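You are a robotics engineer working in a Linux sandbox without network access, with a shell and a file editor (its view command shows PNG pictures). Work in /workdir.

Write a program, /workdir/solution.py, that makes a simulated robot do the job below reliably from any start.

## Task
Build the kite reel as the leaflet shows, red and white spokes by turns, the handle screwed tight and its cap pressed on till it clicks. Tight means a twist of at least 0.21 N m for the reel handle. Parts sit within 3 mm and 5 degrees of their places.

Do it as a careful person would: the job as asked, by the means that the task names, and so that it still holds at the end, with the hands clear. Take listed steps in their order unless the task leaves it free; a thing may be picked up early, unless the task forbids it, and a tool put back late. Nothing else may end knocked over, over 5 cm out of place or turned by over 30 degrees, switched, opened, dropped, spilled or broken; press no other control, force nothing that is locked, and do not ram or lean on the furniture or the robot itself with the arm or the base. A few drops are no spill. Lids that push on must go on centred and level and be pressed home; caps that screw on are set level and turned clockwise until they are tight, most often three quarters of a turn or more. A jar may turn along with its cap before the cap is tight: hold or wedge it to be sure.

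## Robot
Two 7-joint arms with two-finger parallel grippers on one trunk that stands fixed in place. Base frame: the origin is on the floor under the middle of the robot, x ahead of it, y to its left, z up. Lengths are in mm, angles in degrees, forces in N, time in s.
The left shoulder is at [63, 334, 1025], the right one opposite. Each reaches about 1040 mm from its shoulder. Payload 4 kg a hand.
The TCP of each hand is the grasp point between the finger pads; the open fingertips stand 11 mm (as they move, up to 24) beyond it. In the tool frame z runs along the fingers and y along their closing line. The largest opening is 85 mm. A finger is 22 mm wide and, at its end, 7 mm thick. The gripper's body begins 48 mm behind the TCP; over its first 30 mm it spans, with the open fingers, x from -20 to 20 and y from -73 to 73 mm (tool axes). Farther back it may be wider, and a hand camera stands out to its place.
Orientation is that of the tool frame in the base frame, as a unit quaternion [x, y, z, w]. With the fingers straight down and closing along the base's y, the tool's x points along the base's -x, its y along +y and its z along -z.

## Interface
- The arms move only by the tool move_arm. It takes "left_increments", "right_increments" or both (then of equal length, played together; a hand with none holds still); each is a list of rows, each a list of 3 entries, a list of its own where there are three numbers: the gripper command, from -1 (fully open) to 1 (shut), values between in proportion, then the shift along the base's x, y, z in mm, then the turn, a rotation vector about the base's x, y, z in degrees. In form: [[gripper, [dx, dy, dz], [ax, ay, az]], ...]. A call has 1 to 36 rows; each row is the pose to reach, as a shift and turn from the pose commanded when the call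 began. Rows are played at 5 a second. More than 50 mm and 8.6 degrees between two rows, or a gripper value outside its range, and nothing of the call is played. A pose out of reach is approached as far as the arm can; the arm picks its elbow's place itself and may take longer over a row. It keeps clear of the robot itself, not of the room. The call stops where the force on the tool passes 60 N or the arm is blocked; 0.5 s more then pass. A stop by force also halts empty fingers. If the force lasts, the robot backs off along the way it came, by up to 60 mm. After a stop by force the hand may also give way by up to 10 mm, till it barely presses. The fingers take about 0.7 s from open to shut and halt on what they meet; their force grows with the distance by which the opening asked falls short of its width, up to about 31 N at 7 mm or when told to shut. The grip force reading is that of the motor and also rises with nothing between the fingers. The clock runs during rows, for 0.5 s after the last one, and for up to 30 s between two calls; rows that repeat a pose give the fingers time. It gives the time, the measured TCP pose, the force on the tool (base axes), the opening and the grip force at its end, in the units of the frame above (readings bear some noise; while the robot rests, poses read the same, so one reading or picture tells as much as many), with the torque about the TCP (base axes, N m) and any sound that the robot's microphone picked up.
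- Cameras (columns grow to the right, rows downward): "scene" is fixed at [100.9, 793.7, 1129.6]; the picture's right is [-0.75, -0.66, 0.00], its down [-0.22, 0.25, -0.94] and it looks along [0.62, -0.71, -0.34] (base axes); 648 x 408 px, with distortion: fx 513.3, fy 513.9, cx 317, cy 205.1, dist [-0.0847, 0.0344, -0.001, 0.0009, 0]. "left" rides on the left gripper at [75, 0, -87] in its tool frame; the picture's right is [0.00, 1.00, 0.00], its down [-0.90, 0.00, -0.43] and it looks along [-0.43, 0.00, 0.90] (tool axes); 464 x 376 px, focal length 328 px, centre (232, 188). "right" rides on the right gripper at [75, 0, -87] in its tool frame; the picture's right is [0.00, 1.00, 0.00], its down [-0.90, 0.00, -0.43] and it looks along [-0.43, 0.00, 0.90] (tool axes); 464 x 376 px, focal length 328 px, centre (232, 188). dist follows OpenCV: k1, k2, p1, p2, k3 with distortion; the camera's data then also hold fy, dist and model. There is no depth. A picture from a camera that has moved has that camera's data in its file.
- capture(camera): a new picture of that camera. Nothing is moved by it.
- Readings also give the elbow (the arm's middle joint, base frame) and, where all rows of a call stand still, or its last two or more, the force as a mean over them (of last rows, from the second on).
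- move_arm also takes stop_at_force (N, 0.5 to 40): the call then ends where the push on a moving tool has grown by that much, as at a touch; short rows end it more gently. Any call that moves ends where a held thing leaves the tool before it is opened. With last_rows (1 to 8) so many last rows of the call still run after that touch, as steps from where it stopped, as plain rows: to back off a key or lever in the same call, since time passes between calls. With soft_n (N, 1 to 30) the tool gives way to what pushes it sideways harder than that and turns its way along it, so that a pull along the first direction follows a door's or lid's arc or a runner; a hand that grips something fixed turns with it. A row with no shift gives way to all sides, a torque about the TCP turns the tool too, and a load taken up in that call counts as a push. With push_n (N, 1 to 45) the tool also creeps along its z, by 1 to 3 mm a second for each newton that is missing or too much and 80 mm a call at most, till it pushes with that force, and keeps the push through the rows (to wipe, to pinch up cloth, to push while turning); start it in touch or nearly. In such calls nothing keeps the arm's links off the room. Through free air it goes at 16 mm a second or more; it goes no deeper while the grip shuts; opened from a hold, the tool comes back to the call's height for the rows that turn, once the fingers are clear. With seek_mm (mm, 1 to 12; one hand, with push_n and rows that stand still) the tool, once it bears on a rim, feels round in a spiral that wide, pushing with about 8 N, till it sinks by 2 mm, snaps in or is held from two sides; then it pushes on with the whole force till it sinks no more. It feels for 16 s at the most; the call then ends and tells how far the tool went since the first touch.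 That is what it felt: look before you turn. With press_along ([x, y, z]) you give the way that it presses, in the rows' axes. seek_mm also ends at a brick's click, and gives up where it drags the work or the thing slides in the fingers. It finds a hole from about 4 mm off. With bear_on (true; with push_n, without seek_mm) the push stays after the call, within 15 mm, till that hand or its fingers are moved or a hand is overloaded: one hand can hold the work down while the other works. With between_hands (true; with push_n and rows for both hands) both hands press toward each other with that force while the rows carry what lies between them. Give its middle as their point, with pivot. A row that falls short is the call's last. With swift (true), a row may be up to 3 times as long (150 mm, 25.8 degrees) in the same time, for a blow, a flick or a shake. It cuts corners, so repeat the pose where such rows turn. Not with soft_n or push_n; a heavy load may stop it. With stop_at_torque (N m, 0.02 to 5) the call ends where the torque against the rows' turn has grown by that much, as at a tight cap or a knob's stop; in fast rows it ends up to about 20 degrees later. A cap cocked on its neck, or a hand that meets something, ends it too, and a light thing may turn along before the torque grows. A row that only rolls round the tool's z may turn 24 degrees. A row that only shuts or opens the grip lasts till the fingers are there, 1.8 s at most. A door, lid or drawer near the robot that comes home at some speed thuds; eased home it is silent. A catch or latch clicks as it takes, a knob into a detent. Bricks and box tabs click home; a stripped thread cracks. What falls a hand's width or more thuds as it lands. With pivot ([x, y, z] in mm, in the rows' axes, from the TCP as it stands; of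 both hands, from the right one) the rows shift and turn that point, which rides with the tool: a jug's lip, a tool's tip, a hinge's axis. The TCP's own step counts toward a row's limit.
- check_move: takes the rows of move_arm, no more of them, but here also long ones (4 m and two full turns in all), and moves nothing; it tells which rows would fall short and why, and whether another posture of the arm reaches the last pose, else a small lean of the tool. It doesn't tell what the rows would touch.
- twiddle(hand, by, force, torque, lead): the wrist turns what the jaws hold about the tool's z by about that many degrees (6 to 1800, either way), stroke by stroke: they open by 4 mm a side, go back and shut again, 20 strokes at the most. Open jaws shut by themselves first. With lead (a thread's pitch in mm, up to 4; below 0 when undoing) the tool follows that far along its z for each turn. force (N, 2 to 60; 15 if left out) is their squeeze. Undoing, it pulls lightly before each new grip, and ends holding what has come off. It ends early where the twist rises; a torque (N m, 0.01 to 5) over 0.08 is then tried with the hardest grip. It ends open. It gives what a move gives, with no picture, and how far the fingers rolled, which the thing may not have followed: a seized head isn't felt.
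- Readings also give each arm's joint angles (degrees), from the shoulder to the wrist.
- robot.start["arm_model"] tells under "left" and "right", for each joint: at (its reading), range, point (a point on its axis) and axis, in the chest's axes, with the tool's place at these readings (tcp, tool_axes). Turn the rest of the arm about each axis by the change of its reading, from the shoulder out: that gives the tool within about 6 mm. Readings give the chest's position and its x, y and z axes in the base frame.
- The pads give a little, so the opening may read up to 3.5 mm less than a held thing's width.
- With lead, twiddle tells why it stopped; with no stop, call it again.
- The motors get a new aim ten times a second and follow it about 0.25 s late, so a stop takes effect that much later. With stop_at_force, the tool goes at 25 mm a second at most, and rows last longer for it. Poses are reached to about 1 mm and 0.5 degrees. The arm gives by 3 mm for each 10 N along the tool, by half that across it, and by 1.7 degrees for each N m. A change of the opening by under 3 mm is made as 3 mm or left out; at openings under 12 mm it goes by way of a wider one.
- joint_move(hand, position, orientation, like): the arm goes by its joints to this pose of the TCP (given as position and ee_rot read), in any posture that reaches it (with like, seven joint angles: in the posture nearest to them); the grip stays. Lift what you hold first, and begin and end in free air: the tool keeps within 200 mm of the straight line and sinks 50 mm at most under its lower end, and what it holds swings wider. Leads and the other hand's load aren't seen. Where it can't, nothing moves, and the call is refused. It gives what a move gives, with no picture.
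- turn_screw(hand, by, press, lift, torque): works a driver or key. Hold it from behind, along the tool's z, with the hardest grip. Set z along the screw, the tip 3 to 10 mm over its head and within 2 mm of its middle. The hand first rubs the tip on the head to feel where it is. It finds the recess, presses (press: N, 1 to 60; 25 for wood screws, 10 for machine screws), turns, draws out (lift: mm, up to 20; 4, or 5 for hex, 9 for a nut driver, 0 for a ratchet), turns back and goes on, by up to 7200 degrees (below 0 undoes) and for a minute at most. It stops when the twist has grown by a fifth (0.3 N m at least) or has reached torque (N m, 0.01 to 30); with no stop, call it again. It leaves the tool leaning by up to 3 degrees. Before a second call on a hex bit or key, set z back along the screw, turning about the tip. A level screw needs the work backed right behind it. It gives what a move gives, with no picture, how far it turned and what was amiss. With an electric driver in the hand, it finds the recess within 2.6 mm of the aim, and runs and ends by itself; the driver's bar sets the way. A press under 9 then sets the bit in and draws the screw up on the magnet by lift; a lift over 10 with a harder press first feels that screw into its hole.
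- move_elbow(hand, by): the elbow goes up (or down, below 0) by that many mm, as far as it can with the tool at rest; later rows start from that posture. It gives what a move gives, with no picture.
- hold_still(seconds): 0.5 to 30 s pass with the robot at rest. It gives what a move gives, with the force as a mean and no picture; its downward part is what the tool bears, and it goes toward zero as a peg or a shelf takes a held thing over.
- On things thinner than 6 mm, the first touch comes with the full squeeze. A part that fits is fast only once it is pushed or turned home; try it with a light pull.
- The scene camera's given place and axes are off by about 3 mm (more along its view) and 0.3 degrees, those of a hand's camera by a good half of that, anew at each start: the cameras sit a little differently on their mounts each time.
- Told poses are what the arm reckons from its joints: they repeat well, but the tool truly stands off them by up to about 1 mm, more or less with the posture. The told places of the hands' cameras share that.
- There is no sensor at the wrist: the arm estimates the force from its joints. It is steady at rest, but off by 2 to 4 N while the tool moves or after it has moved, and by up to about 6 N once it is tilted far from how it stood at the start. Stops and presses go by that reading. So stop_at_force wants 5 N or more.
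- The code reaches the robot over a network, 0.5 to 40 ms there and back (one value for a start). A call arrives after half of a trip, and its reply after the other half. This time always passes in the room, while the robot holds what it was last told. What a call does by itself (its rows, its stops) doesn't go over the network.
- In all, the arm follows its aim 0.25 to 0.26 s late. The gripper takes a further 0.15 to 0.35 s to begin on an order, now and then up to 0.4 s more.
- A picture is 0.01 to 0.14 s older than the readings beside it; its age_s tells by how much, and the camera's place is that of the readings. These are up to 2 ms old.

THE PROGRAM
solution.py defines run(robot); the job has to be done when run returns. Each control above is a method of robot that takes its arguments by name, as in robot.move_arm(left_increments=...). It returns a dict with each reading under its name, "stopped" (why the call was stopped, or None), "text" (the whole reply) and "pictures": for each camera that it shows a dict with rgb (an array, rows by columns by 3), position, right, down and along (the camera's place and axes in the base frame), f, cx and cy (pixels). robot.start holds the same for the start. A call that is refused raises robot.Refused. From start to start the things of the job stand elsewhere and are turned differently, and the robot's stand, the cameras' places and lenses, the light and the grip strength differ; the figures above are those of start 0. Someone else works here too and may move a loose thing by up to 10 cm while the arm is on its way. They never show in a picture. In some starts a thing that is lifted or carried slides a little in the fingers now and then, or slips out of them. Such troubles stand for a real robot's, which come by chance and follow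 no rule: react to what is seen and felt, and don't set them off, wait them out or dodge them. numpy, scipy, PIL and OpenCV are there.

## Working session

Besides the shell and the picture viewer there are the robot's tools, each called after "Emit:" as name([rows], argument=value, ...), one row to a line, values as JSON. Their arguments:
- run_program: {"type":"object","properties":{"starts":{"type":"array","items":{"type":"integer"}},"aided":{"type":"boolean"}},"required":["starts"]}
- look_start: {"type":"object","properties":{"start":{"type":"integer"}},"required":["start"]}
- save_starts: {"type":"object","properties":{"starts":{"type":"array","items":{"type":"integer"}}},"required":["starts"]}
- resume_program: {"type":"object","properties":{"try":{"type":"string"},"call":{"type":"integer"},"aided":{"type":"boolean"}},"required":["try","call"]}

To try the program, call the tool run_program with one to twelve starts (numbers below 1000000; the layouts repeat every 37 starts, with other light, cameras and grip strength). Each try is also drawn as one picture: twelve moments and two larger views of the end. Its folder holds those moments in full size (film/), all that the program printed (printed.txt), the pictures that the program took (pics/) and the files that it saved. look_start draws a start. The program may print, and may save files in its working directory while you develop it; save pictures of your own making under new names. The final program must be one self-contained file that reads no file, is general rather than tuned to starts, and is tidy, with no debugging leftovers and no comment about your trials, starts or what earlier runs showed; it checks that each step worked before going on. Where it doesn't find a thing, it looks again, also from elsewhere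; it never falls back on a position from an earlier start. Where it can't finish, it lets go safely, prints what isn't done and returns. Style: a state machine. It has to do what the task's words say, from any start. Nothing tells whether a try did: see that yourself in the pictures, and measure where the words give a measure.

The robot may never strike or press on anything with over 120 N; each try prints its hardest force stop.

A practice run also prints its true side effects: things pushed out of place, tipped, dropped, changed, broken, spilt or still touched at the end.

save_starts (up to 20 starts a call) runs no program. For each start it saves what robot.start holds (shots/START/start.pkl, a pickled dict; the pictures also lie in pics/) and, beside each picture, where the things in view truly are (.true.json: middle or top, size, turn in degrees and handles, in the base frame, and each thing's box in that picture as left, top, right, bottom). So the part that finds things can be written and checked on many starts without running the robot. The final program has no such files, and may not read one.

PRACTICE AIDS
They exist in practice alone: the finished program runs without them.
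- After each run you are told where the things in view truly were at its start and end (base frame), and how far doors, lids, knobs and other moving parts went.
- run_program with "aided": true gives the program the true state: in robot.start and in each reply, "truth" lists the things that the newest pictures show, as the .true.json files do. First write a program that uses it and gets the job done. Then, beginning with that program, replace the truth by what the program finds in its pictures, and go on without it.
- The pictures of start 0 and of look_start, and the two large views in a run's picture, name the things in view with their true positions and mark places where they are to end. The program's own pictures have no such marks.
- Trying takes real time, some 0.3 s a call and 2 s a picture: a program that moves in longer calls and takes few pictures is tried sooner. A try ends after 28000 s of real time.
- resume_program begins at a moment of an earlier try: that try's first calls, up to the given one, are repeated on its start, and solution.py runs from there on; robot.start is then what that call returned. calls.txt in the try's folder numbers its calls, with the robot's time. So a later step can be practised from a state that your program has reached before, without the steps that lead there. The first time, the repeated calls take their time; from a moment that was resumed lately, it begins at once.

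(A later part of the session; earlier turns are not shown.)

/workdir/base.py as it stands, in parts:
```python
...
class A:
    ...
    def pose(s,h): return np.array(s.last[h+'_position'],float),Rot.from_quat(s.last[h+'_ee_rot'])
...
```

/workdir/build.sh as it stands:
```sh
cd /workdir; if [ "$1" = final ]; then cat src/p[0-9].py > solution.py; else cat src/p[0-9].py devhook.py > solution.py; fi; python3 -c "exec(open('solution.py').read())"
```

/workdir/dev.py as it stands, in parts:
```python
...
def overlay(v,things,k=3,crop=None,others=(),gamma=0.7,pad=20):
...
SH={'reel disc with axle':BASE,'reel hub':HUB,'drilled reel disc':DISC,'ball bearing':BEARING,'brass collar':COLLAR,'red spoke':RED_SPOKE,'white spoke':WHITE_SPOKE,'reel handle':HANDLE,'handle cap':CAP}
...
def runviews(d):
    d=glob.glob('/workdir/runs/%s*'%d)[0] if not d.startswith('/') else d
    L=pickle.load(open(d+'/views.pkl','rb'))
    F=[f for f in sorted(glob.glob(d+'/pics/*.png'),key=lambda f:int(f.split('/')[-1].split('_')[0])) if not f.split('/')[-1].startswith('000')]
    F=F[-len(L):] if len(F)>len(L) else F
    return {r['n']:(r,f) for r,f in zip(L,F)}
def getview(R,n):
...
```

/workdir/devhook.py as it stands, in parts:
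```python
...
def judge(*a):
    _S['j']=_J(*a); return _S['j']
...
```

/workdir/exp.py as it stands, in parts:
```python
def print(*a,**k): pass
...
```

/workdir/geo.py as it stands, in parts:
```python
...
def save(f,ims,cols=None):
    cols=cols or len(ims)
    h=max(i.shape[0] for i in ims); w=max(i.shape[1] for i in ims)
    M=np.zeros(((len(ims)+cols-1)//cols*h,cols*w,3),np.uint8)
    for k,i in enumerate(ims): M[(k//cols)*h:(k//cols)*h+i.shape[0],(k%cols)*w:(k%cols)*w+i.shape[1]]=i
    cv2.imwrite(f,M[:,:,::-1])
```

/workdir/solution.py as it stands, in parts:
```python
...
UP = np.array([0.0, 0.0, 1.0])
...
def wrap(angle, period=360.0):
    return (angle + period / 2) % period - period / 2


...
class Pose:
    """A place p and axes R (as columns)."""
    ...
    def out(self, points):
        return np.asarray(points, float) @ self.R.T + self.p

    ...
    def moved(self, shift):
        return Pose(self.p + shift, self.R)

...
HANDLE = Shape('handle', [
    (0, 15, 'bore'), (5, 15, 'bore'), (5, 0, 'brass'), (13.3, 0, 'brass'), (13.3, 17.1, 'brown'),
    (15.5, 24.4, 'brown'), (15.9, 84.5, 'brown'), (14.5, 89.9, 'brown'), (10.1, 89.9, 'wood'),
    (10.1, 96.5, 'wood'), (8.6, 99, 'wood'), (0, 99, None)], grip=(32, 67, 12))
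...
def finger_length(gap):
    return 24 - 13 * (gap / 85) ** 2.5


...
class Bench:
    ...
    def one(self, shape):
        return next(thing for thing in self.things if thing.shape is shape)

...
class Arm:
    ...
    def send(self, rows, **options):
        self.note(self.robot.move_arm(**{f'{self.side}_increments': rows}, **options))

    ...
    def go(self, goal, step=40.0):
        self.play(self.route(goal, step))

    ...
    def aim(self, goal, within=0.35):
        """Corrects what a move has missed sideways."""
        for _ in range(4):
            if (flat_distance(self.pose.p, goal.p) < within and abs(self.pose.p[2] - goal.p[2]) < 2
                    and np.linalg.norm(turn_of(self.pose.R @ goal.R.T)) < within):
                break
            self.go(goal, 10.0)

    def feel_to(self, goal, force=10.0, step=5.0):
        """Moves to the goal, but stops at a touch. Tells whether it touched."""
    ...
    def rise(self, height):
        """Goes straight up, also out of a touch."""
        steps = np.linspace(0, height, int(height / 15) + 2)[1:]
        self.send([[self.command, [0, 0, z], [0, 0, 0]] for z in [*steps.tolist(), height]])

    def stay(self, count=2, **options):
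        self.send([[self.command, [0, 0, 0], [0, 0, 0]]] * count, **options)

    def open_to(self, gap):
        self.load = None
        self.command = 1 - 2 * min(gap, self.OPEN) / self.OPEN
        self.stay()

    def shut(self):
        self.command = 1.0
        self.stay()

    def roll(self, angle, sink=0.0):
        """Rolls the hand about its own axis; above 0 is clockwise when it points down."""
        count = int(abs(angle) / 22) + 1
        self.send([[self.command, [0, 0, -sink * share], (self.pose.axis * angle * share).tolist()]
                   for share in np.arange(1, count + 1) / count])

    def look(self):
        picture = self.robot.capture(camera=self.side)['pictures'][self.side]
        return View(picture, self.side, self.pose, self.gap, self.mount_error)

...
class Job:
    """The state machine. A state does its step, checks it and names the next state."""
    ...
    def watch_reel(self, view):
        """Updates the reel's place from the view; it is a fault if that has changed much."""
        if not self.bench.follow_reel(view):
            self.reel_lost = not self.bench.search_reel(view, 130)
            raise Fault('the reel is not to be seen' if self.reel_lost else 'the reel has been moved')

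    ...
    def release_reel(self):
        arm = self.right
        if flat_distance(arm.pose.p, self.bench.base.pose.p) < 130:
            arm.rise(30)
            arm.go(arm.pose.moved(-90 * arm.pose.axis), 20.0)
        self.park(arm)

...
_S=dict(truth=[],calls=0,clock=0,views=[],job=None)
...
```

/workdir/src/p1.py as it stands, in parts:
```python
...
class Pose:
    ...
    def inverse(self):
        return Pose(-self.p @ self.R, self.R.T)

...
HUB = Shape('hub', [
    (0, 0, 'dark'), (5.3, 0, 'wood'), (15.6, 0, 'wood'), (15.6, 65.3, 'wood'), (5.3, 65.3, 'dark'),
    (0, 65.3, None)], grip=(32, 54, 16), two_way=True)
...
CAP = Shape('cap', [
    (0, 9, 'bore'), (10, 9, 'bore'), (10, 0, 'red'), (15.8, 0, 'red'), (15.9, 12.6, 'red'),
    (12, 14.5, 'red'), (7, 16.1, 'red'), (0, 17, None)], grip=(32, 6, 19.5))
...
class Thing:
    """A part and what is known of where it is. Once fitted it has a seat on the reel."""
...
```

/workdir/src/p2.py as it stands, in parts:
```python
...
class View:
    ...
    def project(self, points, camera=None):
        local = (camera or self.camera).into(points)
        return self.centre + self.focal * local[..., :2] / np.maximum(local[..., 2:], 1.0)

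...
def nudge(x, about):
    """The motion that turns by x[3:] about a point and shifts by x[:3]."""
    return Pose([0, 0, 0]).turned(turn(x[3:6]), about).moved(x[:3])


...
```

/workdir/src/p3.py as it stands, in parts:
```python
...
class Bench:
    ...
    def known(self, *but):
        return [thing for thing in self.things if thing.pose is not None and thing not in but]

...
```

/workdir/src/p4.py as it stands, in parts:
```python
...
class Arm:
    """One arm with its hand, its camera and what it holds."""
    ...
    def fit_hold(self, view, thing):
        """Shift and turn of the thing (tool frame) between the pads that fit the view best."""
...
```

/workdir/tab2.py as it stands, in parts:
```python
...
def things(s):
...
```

Emit:
resume_program(try="027_start42", call=382, aided=true)

```text
start 42: the program ran to its end; ended at 703 s after 65 calls; force stops 0; side effects: reel cheek is still touched; picture: runs/029_start42/film.png
truly, at the start (base frame, mm): reel disc with axle middle [645.0, 113.0, 813.0], turned -89.0 degrees; reel hub middle [726.0, 386.0, 776.0], turned 53.0 degrees; drilled reel disc middle [613.0, -88.0, 757.0], turned -173.0 degrees; ball bearing middle [530.0, 389.0, 748.0], turned 76.0 degrees; brass collar middle [606.0, 427.0, 750.0], turned 148.0 degrees; red spoke middle [654.0, 488.0, 787.0], turned -89.0 degrees; white spoke middle [654.0, 440.0, 787.0], turned -89.0 degrees; red spoke middle [657.0, 296.0, 787.0], turned -89.0 degrees; white spoke middle [655.0, 392.0, 787.0], turned -89.0 degrees; red spoke middle [656.0, 344.0, 787.0], turned -89.0 degrees; white spoke middle [657.0, 249.0, 787.0], turned -89.0 degrees; reel handle middle [750.0, -261.0, 760.0], turned -179.0 degrees; handle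 cap middle [620.0, -328.0, 749.0], turned -145.0 degrees; reel parts board middle [695.0, 114.0, 745.0], turned -89.0 degrees
truly, at the end (base frame, mm): reel disc with axle middle [650.0, 117.0, 813.0], turned 154.0 degrees; reel hub middle [650.0, 117.0, 791.0], turned -89.0 degrees; drilled reel disc middle [650.0, 117.0, 837.0], turned 94.0 degrees; ball bearing middle [650.0, 117.0, 851.0], turned -71.0 degrees; brass collar middle [650.0, 116.0, 862.0], turned -14.0 degrees; red spoke middle [646.0, 179.0, 791.0], turned 94.0 degrees; white spoke middle [595.0, 144.0, 791.0], turned 95.0 degrees; red spoke middle [599.0, 83.0, 791.0], turned 170.0 degrees; white spoke middle [702.0, 151.0, 791.0], turned 80.0 degrees; red spoke middle [706.0, 90.0, 791.0], turned 64.0 degrees; white spoke middle [654.0, 55.0, 791.0], turned 155.0 degrees; reel handle middle [650.0, 117.0, 917.0], turned 86.0 degrees; handle cap middle [620.0, -328.0, 749.0], turned -144.0 degrees; reel parts board middle [695.0, 114.0, 745.0], turned -89.0 degrees; kite reel leaflet middle [987.0, -28.0, 868.0], turned -90.0 degrees
== handle tight #373 t=0 real=0

dry [0.02, -0.07, -0.06, 0.05, -0.04, -0.04]
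dz 0 gap 30.8 [0.23, 0.09, 0.2, 0.11, 0.02, 0.23] grip 20.8 F [ 0.1 -1.6  1.2]
    rel yaw -64.0 reel 154.0 z [649.0, 115.0, 917.0]
dz 0 gap 32.0 [0.15, 0.07, 0.22, 0.16, 0.06, 0.26] grip 20.8 F [-3.6  1.7  1.9]
    rel yaw -64.0 reel 154.0 z [649.0, 116.0, 917.0]
dz 12 gap 32.0 [0.03, 0.06, 0.28, 0.25, 0.01, 0.11] grip 20.6 F [2.6 1.2 0.1]
    rel yaw -65.0 reel 154.0 z [649.0, 116.0, 917.0]
dz 20 gap 32.0 [0.1, 0.06, 0.34, 0.17, 0.05, 0.02] grip 21.2 F [-1.4  1.2  1.5]
    rel yaw -66.0 reel 154.0 z [649.0, 116.0, 917.0]
dz -12 gap 32.0 [0.26, 0.01, 0.26, 0.08, 0.11, 0.12] grip 20.4 F [-1.9  1.6  2.7]
    rel yaw -66.0 reel 154.0 z [649.0, 117.0, 917.0]
clock: 703.0
left_position: [644.4, 115.5, 947.3]
left_ee_rot: [1.0, 0.017, -0.004, 0.004]
left_ft_force: [-0.7, -1.8, 0.4]
left_mean force: [-0.8, -0.83, 0.63]
left_wrist_torque: [0.26, -0.06, 0.03]
left_finger_gap: 48.1
left_gripper_force: 0.1
left_joint angles: [27.1, 48.6, 18.9, 51.1, -14.8, 82.5, -14.2]
left_elbow: [344.9, 191.0, 1301.1]
right_position: [661.0, 35.3, 859.2]
right_ee_rot: [0.681, -0.591, -0.32, -0.291]
right_ft_force: [-3.7, -2.4, 26.5]
right_mean force: [-3.77, -2.46, 26.6]
right_still pressing with: 28
right_wrist_torque: [0.62, -0.05, -0.16]
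right_finger_gap: 0.0
right_gripper_force: 10.8
right_joint angles: [21.0, 64.0, 23.7, 59.4, -76.1, 78.6, -60.4]
right_elbow: [416.1, -199.1, 1207.2]
chest position: [-0.5, -0.1, 1024.6]
chest axes: [[1.0, 0.0, 0.0006], [0.0, 1.0, 0.0001], [-0.0006, -0.0001, 1.0]]
fingers rolled: 90.0
strokes: 2
    rel yaw -68.0 reel 154.0 z [650.0, 117.0, 917.0]
Traceback (most recent call last):
  File "solution.py", line 1949, in run
    try: j.run()
         ~~~~~^^
  File "solution.py", line 1199, in run
    following = self.steps[self.state]()
  File "solution.py", line 1947, in g
    return f()
  File "solution.py", line 1976, in _exp
    raise KeyError
KeyError

end #438 t=703 real=558
```

```bash
cd /workdir; cat > exp1.py <<'E'

def _yaw():
    T={x['name']:x for x in _S['truth']}
    return 'rel yaw %s reel %s z %s'%(wrap(T['reel handle']['yaw']-T['reel disc with axle']['yaw']),T['reel disc with axle']['yaw'],T['reel handle']['centre'])
def _exp(s):
    arm=s.left; s.right.command=1.0; R=s.robot
    s.release_reel()
    home=arm.pose; handle=s.bench.one(HANDLE)
    def stroke(n=6,a=8.0):
        T=[]
        for _ in range(n):
            arm.roll(a); T.append(round(float(arm.torque[2]),2))
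        return T
    arm.look(); print('   ',_yaw(),arm.pose.p,handle.pose.p)
    for push in (25.0,40.0):
        top=Pose(handle.pose.out(UP*(89.9+finger_length(20))),home.R)
        arm.go(Pose([*arm.pose.p[:2],top.p[2]+14],home.R),10); arm.aim(top.moved(UP*14)); arm.open_to(25)
        print('touch',arm.feel_to(top.moved(-3*UP),force=7.0,step=1.5),arm.pose.p-top.p,arm.gap)
        arm.shut(); print('gap',arm.gap,arm.force,arm.torque)
        arm.stay(8,push_n=push); print('gap',arm.gap,arm.pose.p-top.p,arm.force,arm.torque)
        arm.look()
        print('push',push,stroke(),'F',arm.force,arm.gap,arm.pose.p-top.p)
        arm.open_to(44); arm.rise(25); s.watch_reel(arm.look()); print('   ',_yaw())
    raise KeyError
Job.tighten_handle=_exp
E
sh build.sh; cat exp1.py >> solution.py
```

```text
(no output)
```

Emit:
resume_program(try="027_start42", call=382, aided=true)

```text
start 42: the program ran to its end; ended at 682 s after 42 calls; force stops 0; side effects: none; picture: runs/030_start42/film.png
truly, at the start (base frame, mm): reel disc with axle middle [645.0, 113.0, 813.0], turned -89.0 degrees; reel hub middle [726.0, 386.0, 776.0], turned 53.0 degrees; drilled reel disc middle [613.0, -88.0, 757.0], turned -173.0 degrees; ball bearing middle [530.0, 389.0, 748.0], turned 76.0 degrees; brass collar middle [606.0, 427.0, 750.0], turned 148.0 degrees; red spoke middle [654.0, 488.0, 787.0], turned -89.0 degrees; white spoke middle [654.0, 440.0, 787.0], turned -89.0 degrees; red spoke middle [657.0, 296.0, 787.0], turned -89.0 degrees; white spoke middle [655.0, 392.0, 787.0], turned -89.0 degrees; red spoke middle [656.0, 344.0, 787.0], turned -89.0 degrees; white spoke middle [657.0, 249.0, 787.0], turned -89.0 degrees; reel handle middle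 [750.0, -261.0, 760.0], turned -179.0 degrees; handle cap middle [620.0, -328.0, 749.0], turned -145.0 degrees; reel parts board middle [695.0, 114.0, 745.0], turned -89.0 degrees
truly, at the end (base frame, mm): reel disc with axle middle [649.0, 114.0, 813.0], turned 153.0 degrees; reel hub middle [649.0, 114.0, 791.0], turned -90.0 degrees; drilled reel disc middle [649.0, 114.0, 837.0], turned 93.0 degrees; ball bearing middle [648.0, 114.0, 851.0], turned -73.0 degrees; brass collar middle [649.0, 113.0, 862.0], turned -15.0 degrees; red spoke middle [645.0, 176.0, 791.0], turned 93.0 degrees; white spoke middle [594.0, 142.0, 791.0], turned 94.0 degrees; red spoke middle [597.0, 80.0, 791.0], turned 169.0 degrees; white spoke middle [701.0, 147.0, 791.0], turned 79.0 degrees; red spoke middle [704.0, 86.0, 791.0], turned 63.0 degrees; white spoke middle [652.0, 52.0, 791.0], turned 154.0 degrees; reel handle middle [649.0, 114.0, 917.0], turned 90.0 degrees; handle cap middle [620.0, -328.0, 749.0], turned -144.0 degrees; reel parts board middle [695.0, 114.0, 745.0], turned -89.0 degrees; kite reel leaflet middle [987.0, -28.0, 868.0], turned -90.0 degrees
== handle tight #373 t=0 real=0
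    rel yaw -45.0 reel 153.0 z [648.0, 114.0, 917.0] [647.1 113.4 947. ] [647.5 112.9 868.1]
touch False [-0.6  0.4 -0.1] 25.2
gap 19.3 [ 0.3 -1.5  8. ] [ 0.3 -0.2  0.1]
   #386 stay {'push_n': 25.0} [647.7 113.2 982. ] F [-1.6 -1.2 25. ]
gap 19.3 [0.2 0.3 0.3] [-1.6 -1.2 25. ] [0.2 0.1 0.1]
push 25.0 [0.23, 0.26, 0.19, 0.03, 0.38, 0.27] F [-8.1 -1.3 22.4] 19.6 [-2.4 -2.1  0.2]
   #396 follow_reel True 0.91 [647.7 113.5 744.4] -27.1 err[-0.3 -0.5 -0.1] lean 0.0/0 spin -0.1
    rel yaw -57.0 reel 153.0 z [648.0, 114.0, 917.0]
touch False [ 0.5  0.3 -0.4] 24.8
gap 20.0 [-0.8  1.4  7.3] [-0.2  0.  -0.1]
   #405 stay {'push_n': 40.0} [648.2 114.  981.9] F [-4.9  2.1 39.8]
gap 20.0 [ 0.5  0.5 -0.1] [-4.9  2.1 39.8] [-0.2  0.4 -0. ]
push 40.0 [0.09, 0.3, 0.38, 0.27, 0.29, 0.38] F [-13.8  -3.4  40.7] 19.3 [-3.7 -4.4 -0.2]
   #415 follow_reel True 0.91 [648.5 113.7 744.2] -27.4 err[-0.5 -0.3 -0.3] lean 0.0/0 spin -0.4
    rel yaw -63.0 reel 153.0 z [649.0, 114.0, 917.0]
Traceback (most recent call last):
  File "solution.py", line 1949, in run
    try: j.run()
         ~~~~~^^
  File "solution.py", line 1199, in run
    following = self.steps[self.state]()
  File "solution.py", line 1947, in g
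    return f()
  File "solution.py", line 1976, in _exp
    raise KeyError
KeyError

end #415 t=682 real=116
```

```bash
cd /workdir; cat > exp1.py <<'E'

def _yaw():
    T={x['name']:x for x in _S['truth']}
    return 'rel yaw %s reel %s z %s'%(wrap(T['reel handle']['yaw']-T['reel disc with axle']['yaw']),T['reel disc with axle']['yaw'],T['reel handle']['centre'])
def _exp(s):
    arm=s.left; s.right.command=1.0; R=s.robot
    home=arm.pose; handle=s.bench.one(HANDLE)
    def twist(tq,step=6,n=10):
        j=arm.joints[6]
        arm.send([[arm.command,[0,0,0],[0,0,-step*k]] for k in range(1,n+1)],stop_at_torque=tq)
        print('  tq',tq,'rolled %.1f'%(arm.joints[6]-j),'T %.2f'%arm.torque[2],arm.stopped[:100])
    for tq in (0.05,0.1,0.15):
        twist(tq); arm.go(home)
    for tq in (0.2,0.25,0.3,0.36):
        arm.shut(); print('T0 %.2f'%arm.torque[2]); twist(tq); arm.open_to(44); arm.look(); print('   ',_yaw()); arm.go(home)
    arm.shut(); arm.roll(110); arm.open_to(44); arm.look(); print('fast   ',_yaw()); arm.go(home)
    arm.shut(); arm.send([[1,[0,0,0],[0,0,-a]] for a in (25,50,75,100,100)],swift=True); arm.open_to(44); arm.look(); print('swift   ',_yaw()); arm.go(home)
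    raise KeyError
Job.tighten_handle=_exp
E
sh build.sh; cat exp1.py >> solution.py
```

```text
(no output)
```

Emit:
resume_program(try="027_start42", call=382, aided=true)

```text
start 42: the program ran to its end; ended at 682 s after 36 calls; force stops 0; side effects: reel cheek is still touched; picture: runs/031_start42/film.png
truly, at the start (base frame, mm): reel disc with axle middle [645.0, 113.0, 813.0], turned -89.0 degrees; reel hub middle [726.0, 386.0, 776.0], turned 53.0 degrees; drilled reel disc middle [613.0, -88.0, 757.0], turned -173.0 degrees; ball bearing middle [530.0, 389.0, 748.0], turned 76.0 degrees; brass collar middle [606.0, 427.0, 750.0], turned 148.0 degrees; red spoke middle [654.0, 488.0, 787.0], turned -89.0 degrees; white spoke middle [654.0, 440.0, 787.0], turned -89.0 degrees; red spoke middle [657.0, 296.0, 787.0], turned -89.0 degrees; white spoke middle [655.0, 392.0, 787.0], turned -89.0 degrees; red spoke middle [656.0, 344.0, 787.0], turned -89.0 degrees; white spoke middle [657.0, 249.0, 787.0], turned -89.0 degrees; reel handle middle [750.0, -261.0, 760.0], turned -179.0 degrees; handle cap middle [620.0, -328.0, 749.0], turned -145.0 degrees; reel parts board middle [695.0, 114.0, 745.0], turned -89.0 degrees
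truly, at the end (base frame, mm): reel disc with axle middle [650.0, 116.0, 813.0], turned 154.0 degrees; reel hub middle [650.0, 117.0, 791.0], turned -89.0 degrees; drilled reel disc middle [650.0, 116.0, 837.0], turned 94.0 degrees; ball bearing middle [650.0, 117.0, 851.0], turned -71.0 degrees; brass collar middle [650.0, 116.0, 862.0], turned -13.0 degrees; red spoke middle [645.0, 179.0, 791.0], turned 94.0 degrees; white spoke middle [594.0, 144.0, 791.0], turned 95.0 degrees; red spoke middle [599.0, 82.0, 791.0], turned 170.0 degrees; white spoke middle [701.0, 151.0, 791.0], turned 80.0 degrees; red spoke middle [706.0, 90.0, 791.0], turned 64.0 degrees; white spoke middle [654.0, 55.0, 791.0], turned 155.0 degrees; reel handle middle [650.0, 116.0, 917.0], turned 85.0 degrees; handle cap middle [620.0, -328.0, 749.0], turned -145.0 degrees; reel parts board middle [695.0, 114.0, 745.0], turned -89.0 degrees; kite reel leaflet middle [987.0, -28.0, 868.0], turned -90.0 degrees
== handle tight #373 t=0 real=0
      #374 stopped in row 2 (left hand): the torque grew by the amount asked; the commanded pose is now the measured one
  tq 0.05 rolled 3.1 T -0.05 stopped in row 2 (left hand): the torque grew by the amount asked; the commanded pose is now the mea
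  tq 0.1 rolled 56.3 T -0.07 
  tq 0.15 rolled 56.2 T -0.12 
T0 -0.17
      #381 stopped in row 2 (left hand): the torque grew by the amount asked; the commanded pose is now the measured one
  tq 0.2 rolled 1.3 T -0.08 stopped in row 2 (left hand): the torque grew by the amount asked; the commanded pose is now the mea
    rel yaw -48.0 reel 154.0 z [649.0, 115.0, 917.0]
T0 0.01
      #386 stopped in row 3 (left hand): the torque grew by the amount asked; the commanded pose is now the measured one
  tq 0.25 rolled 3.0 T -0.12 stopped in row 3 (left hand): the torque grew by the amount asked; the commanded pose is now the mea
    rel yaw -50.0 reel 154.0 z [649.0, 115.0, 917.0]
T0 -0.06
      #391 stopped in row 3 (left hand): the torque grew by the amount asked; the commanded pose is now the measured one
  tq 0.3 rolled 12.7 T -0.20 stopped in row 3 (left hand): the torque grew by the amount asked; the commanded pose is now the mea
    rel yaw -59.0 reel 154.0 z [649.0, 116.0, 917.0]
T0 0.04
      #396 stopped in row 4 (left hand): the torque grew by the amount asked; the commanded pose is now the measured one
  tq 0.36 rolled 15.6 T -0.13 stopped in row 4 (left hand): the torque grew by the amount asked; the commanded pose is now the mea
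    rel yaw -61.0 reel 154.0 z [649.0, 116.0, 917.0]
fast    rel yaw -68.0 reel 154.0 z [649.0, 116.0, 917.0]
swift    rel yaw -69.0 reel 154.0 z [650.0, 116.0, 917.0]
Traceback (most recent call last):
  File "solution.py", line 1949, in run
    try: j.run()
         ~~~~~^^
  File "solution.py", line 1199, in run
    following = self.steps[self.state]()
  File "solution.py", line 1947, in g
    return f()
  File "solution.py", line 1970, in _exp
    raise KeyError
KeyError

end #409 t=682 real=370
```

```bash
cd /workdir; cat > t1.py <<'E'
from dev import *
R=runviews('027_start83')
ims=[]
for n in (65,95,110):
    v,b=getview(R,n); hub=b.one(HUB)
    ims.append(overlay(v,[b.base,hub],k=2)[:,180:750])
    print(n,judge([v],b.base,b.known(b.base)))
ns=[n for n in sorted(R) if 455<n<463]; print(ns)
for n in ns:
    v,b=getview(R,n); ims.append(overlay(v,[b.one(CAP)],k=8,crop=500))
save('v/a.png',ims,3)
E
python3 t1.py
```

```text
65 0.3264929569526265
95 0.34886382457629894
110 0.5073799564315923
[460, 462]
```

View /workdir/v/a.png

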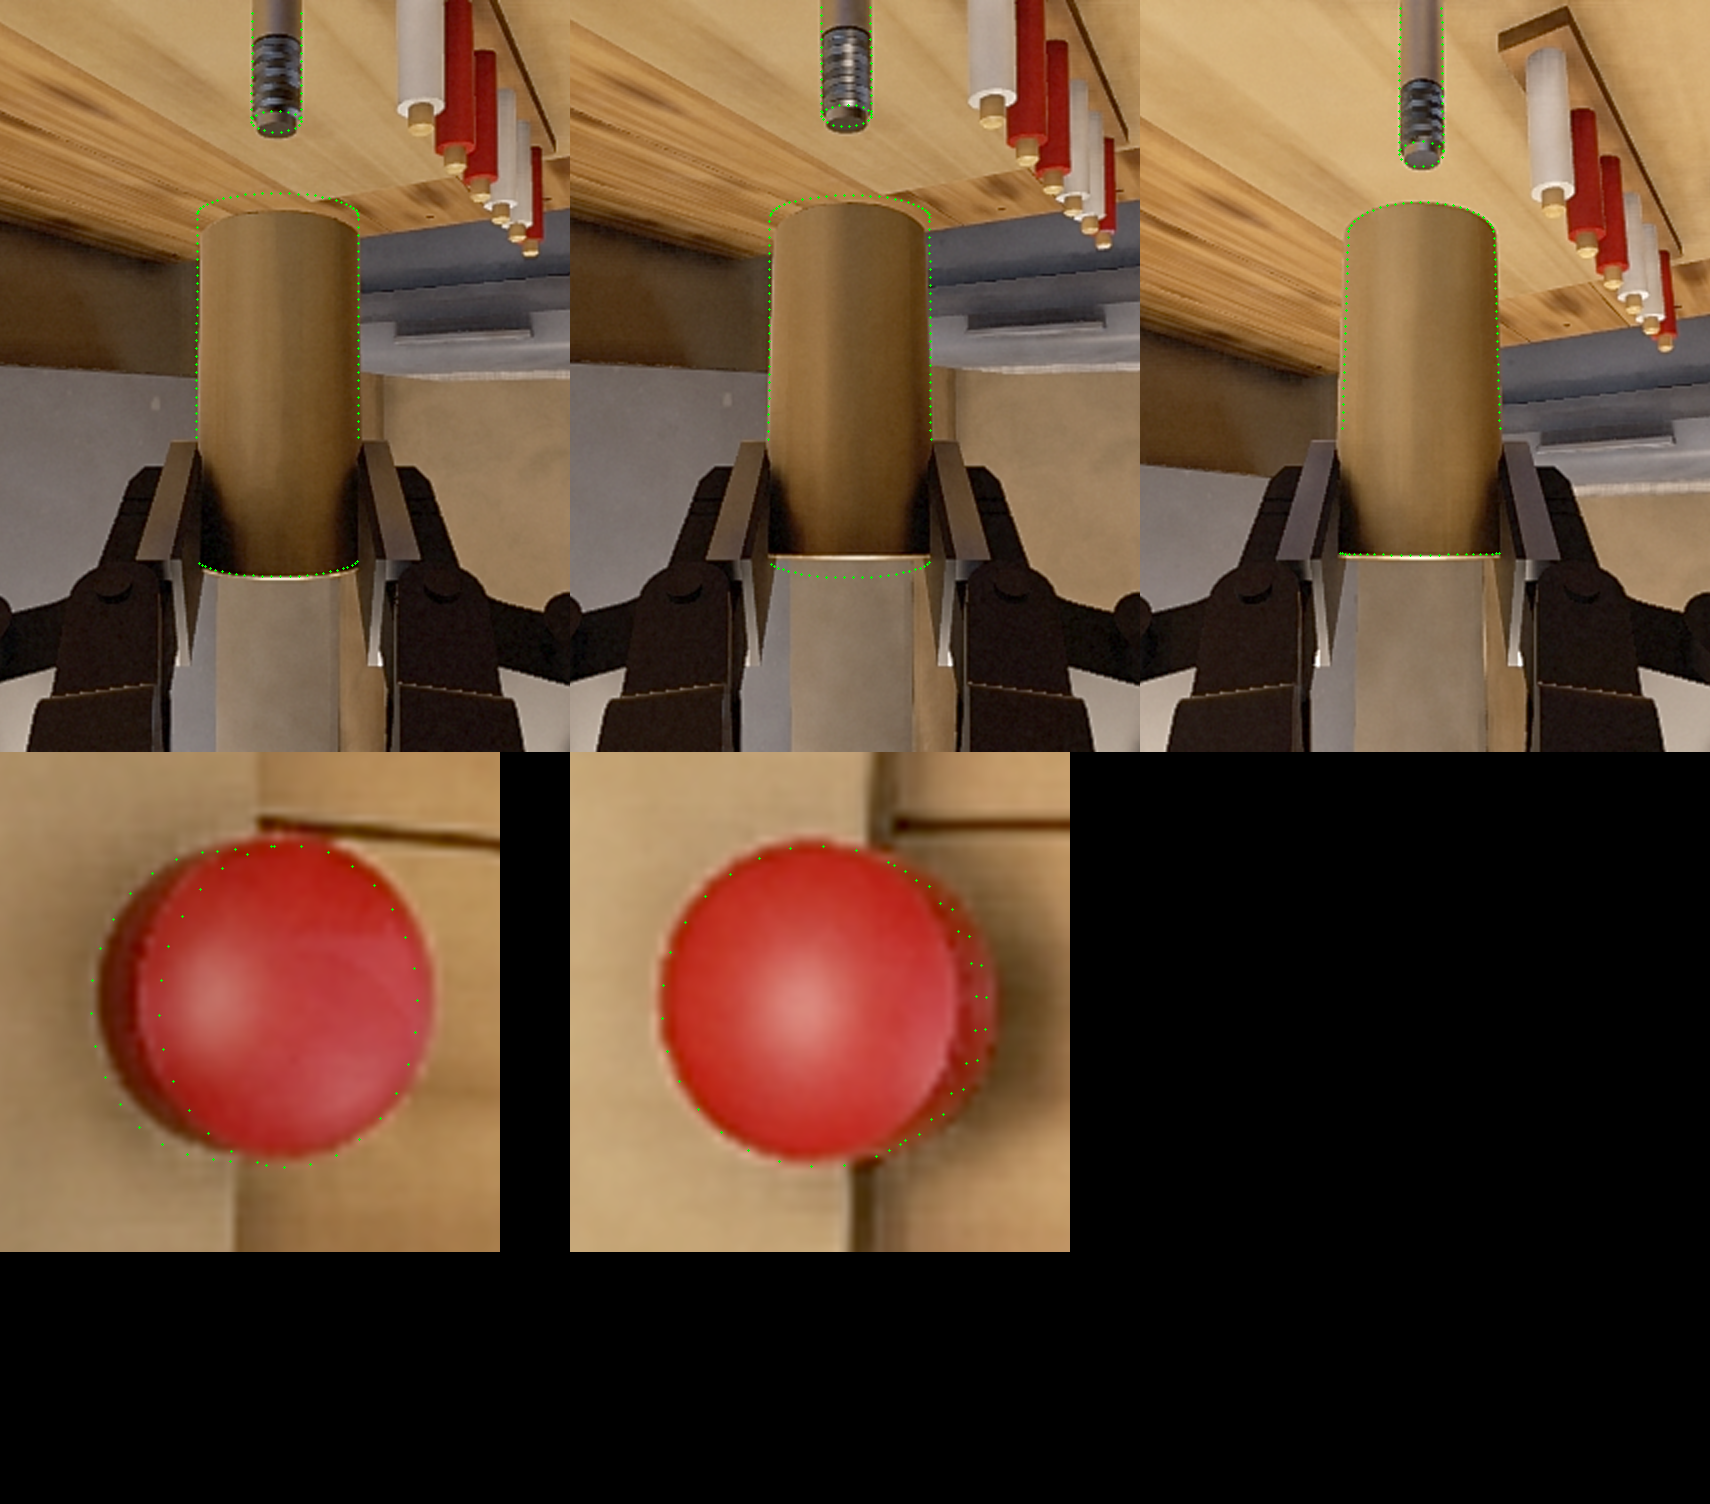

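```bash
cd /workdir; cat > t2.py <<'E'
from dev import *
import re
class A: pass
for run in sorted(glob.glob('runs/02[37]_start*')):
    txt=open(run+'/printed.txt').read()
    ns=[int(m) for m in re.findall(r'#(\d+) measure_hold',txt)]
    R=runviews('/workdir/'+run)
    for n in ns:
        if n not in R: continue
        v,b=getview(R,n)
        if v.rec['load'] is None: continue
        t=b.things[v.rec['load']]
        hold=v.tool.inverse()*t.pose
        x=Arm.fit_hold(None,v,t)
        slid=Thing(t.shape,v.tool*nudge(x,UP*12)*hold)
        shift=np.linalg.norm(v.project(slid.skin)-v.project(t.skin),axis=1).mean()
        L=[q for q in v.rec['truth'] if SH.get(q['name']) is t.shape]
        q=min(L,key=lambda q:np.linalg.norm(t.middle-q['centre'])) if L else None
        if shift>1.6: print(run[5:],n,'%-12s'%t.shape.name[:12],'sh %.1f'%shift,np.round(x,1),'j %.2f %.2f'%(judge([v],t,[]),judge([v],slid,[])),*( (np.round((t.middle-q['centre'])@v.tool.R,1),np.round((slid.middle-q['centre'])@v.tool.R,1),q['tilt']) if q else ()))
E
python3 t2.py
```

```text
023_start37 98 red spoke    sh 1.7 [-0.8  0.5  1.4 -0.4  0.5  0. ] j 0.26 0.45 [-0.7 -0.4  0.5] [-1.3  0.3  1.9] 1
023_start37 157 white spoke  sh 2.1 [ 0.9  0.2 -0.2 -0.6  0.3 -0. ] j 0.27 0.34 [-0.5 -0.3  1.2] [0.5 0.1 1. ] 1
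023_start37 174 white spoke  sh 1.6 [ 0.1  0.7  0.2  0.5  0.4 -0. ] j 0.33 0.45 [0.2 0.3 0.9] [0.5 0.8 1.2] 1
023_start39 195 white spoke  sh 2.2 [ 0.5 -0.1  0.8  0.   0.2  0.1] j 0.50 0.81 [ 0.3  0.4 -1.1] [ 0.9  0.2 -0.2] 180
023_start39 305 handle       sh 2.6 [ 1.2 -0.5 -0.   0.  -0.8  0.1] j 0.39 0.79 [ 0.  -0.4  0.3] [ 1.2 -0.9  0. ] 0
023_start43 73 hub          sh 4.0 [ 1.5 -0.2  0.6 -0.1  0.2 -0. ] j 0.20 0.73 [-0.3 -0.4 -1. ] [ 1.3 -0.6 -0.4] 0
023_start43 129 red spoke    sh 1.7 [ 0.   0.5  0.2 -0.6  0.1  0. ] j 0.41 0.70 [ 0.7 -0.7  1.5] [0.8 0.  1.8] 1
023_start43 278 handle       sh 3.4 [ 1.9  0.3 -0.3  0.  -0.2 -0. ] j 0.44 0.74 [-0.7  0.8  0.2] [ 1.2  1.1 -0.2] 0
023_start43 301 handle       sh 1.6 [-0.1  0.1 -1.1  0.1  0.4 -0. ] j 0.32 0.49 [ 0.3 -0.5  1. ] [ 0.3 -0.4 -0.1] 0
023_start46 61 hub          sh 4.2 [ 1.6 -0.3  0.   0.1  0.9  0.5] j 0.20 0.79 [ 0.4  0.3 -1.9] [ 2.2 -0.2 -1.5] 0
023_start46 121 red spoke    sh 1.9 [-1.6 -0.7  1.7  0.4  0.9  0. ] j 0.28 0.57 [-0.2  0.4  1.9] [-1.4 -0.5  3.6] 1
023_start46 143 red spoke    sh 2.1 [ 0.1 -0.6  0.7  0.1  0.5  0. ] j 0.30 0.49 [0.  0.  0.9] [ 0.3 -0.6  1.6] 0
023_start46 259 brass collar sh 1.9 [-1.2 -0.5  0.4 -0.1  1.7  0. ] j 0.19 0.25 [ 0.9 -0.2  0.3] [-0.  -0.7  0.6] 0
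023_start46 283 handle       sh 2.2 [ 2.  -0.3 -1.2 -0.   0.2 -0.5] j 0.42 0.63 [-1.2 -0.1  0.3] [ 0.9 -0.3 -0.9] 0
027_start42 158 white spoke  sh 2.3 [-1.   0.6 -0.1 -0.2  1.  -0. ] j 0.25 0.38 [-1.1 -0.1  2.3] [-1.8  0.6  2.3] 0
027_start55 257 handle       sh 2.3 [-0.8 -0.1 -0.3  0.  -0.5 -0.1] j 0.45 0.66 [ 0.6 -0.2  0.2] [-0.3 -0.3  0. ] 1
027_start65 53 disc with ax sh 2.8 [-0.3  0.1 -0.1 -0.1 -0.  -1.6] j 0.75 0.74 [ 0.6 -0.3 -0.2] [ 0.3 -0.2 -0.3] 0
027_start65 129 red spoke    sh 1.9 [ 0.3 -0.3  0.6 -0.1  0.3 -0. ] j 0.36 0.54 [-0.5  0.2  0.8] [-0.1 -0.1  1.5] 0
027_start65 167 white spoke  sh 2.0 [ 1.  -0.4 -0.3  0.3  0.2 -0. ] j 0.20 0.30 [-0.   0.   0.7] [ 1.  -0.4  0.4] 0
027_start65 184 white spoke  sh 1.7 [ 0.4 -0.6  0.1 -0.3  0.2  0. ] j 0.23 0.34 [0.4 0.5 0.7] [ 0.9 -0.   0.7] 0
027_start65 286 handle       sh 6.6 [-2.8  0.3 -0.   0.1  0.6 -0.5] j 0.27 0.51 [1.2 0.5 0.8] [-1.5  0.7  0.6] 1
027_start65 305 handle       sh 1.7 [ 0.  -0.7  0.4 -0.8  0.2  0. ] j 0.22 0.36 [0.1 0.2 0.1] [ 0.2 -0.2  0.4] 1
027_start65 496 cap          sh 4.6 [  4.4  -0.6  -2.8   0.1 -13.6  -0.1] j 0.50 0.66 [ 1.4  0.8 -0.3] [ 4.5  0.2 -3.1] 0
027_start83 65 hub          sh 5.5 [-2.9 -0.5  2.1 -0.  -3.8  0.5] j 0.60 0.56 [ 1.7  0.3 -1.6] [-2.1 -0.   1.7] 4
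027_start83 80 hub          sh 5.5 [-3.5 -0.5  2.4 -0.  -0.2  0.5] j 0.59 0.55 [ 2.3  0.  -1.1] [-1.3 -0.3  1.4] 4
027_start83 95 hub          sh 6.1 [  0.6   0.4   1.3  -0.  -11.8  -0. ] j 0.37 0.63 [ 1.2  0.2 -2.8] [-1.3  0.7  2.1] 12
027_start83 126 red spoke    sh 3.6 [-0.4  0.2  3.3 -0.2  0.3  0. ] j 0.25 0.46 [ 0.3  0.4 -2.1] [0.  0.7 1.2] 0
027_start83 225 white spoke  sh 2.8 [ 0.7  0.5  1.2  0.3 -0.1 -0. ] j 0.29 0.47 [ 0.5  0.6 -1.6] [ 1.1  0.9 -0.4] 0
027_start83 310 handle       sh 2.0 [-0.8  0.7  0.4  0.  -0.2  0.3] j 0.29 0.56 [ 0.9 -0.3  0.1] [0.  0.3 0.4] 90
```

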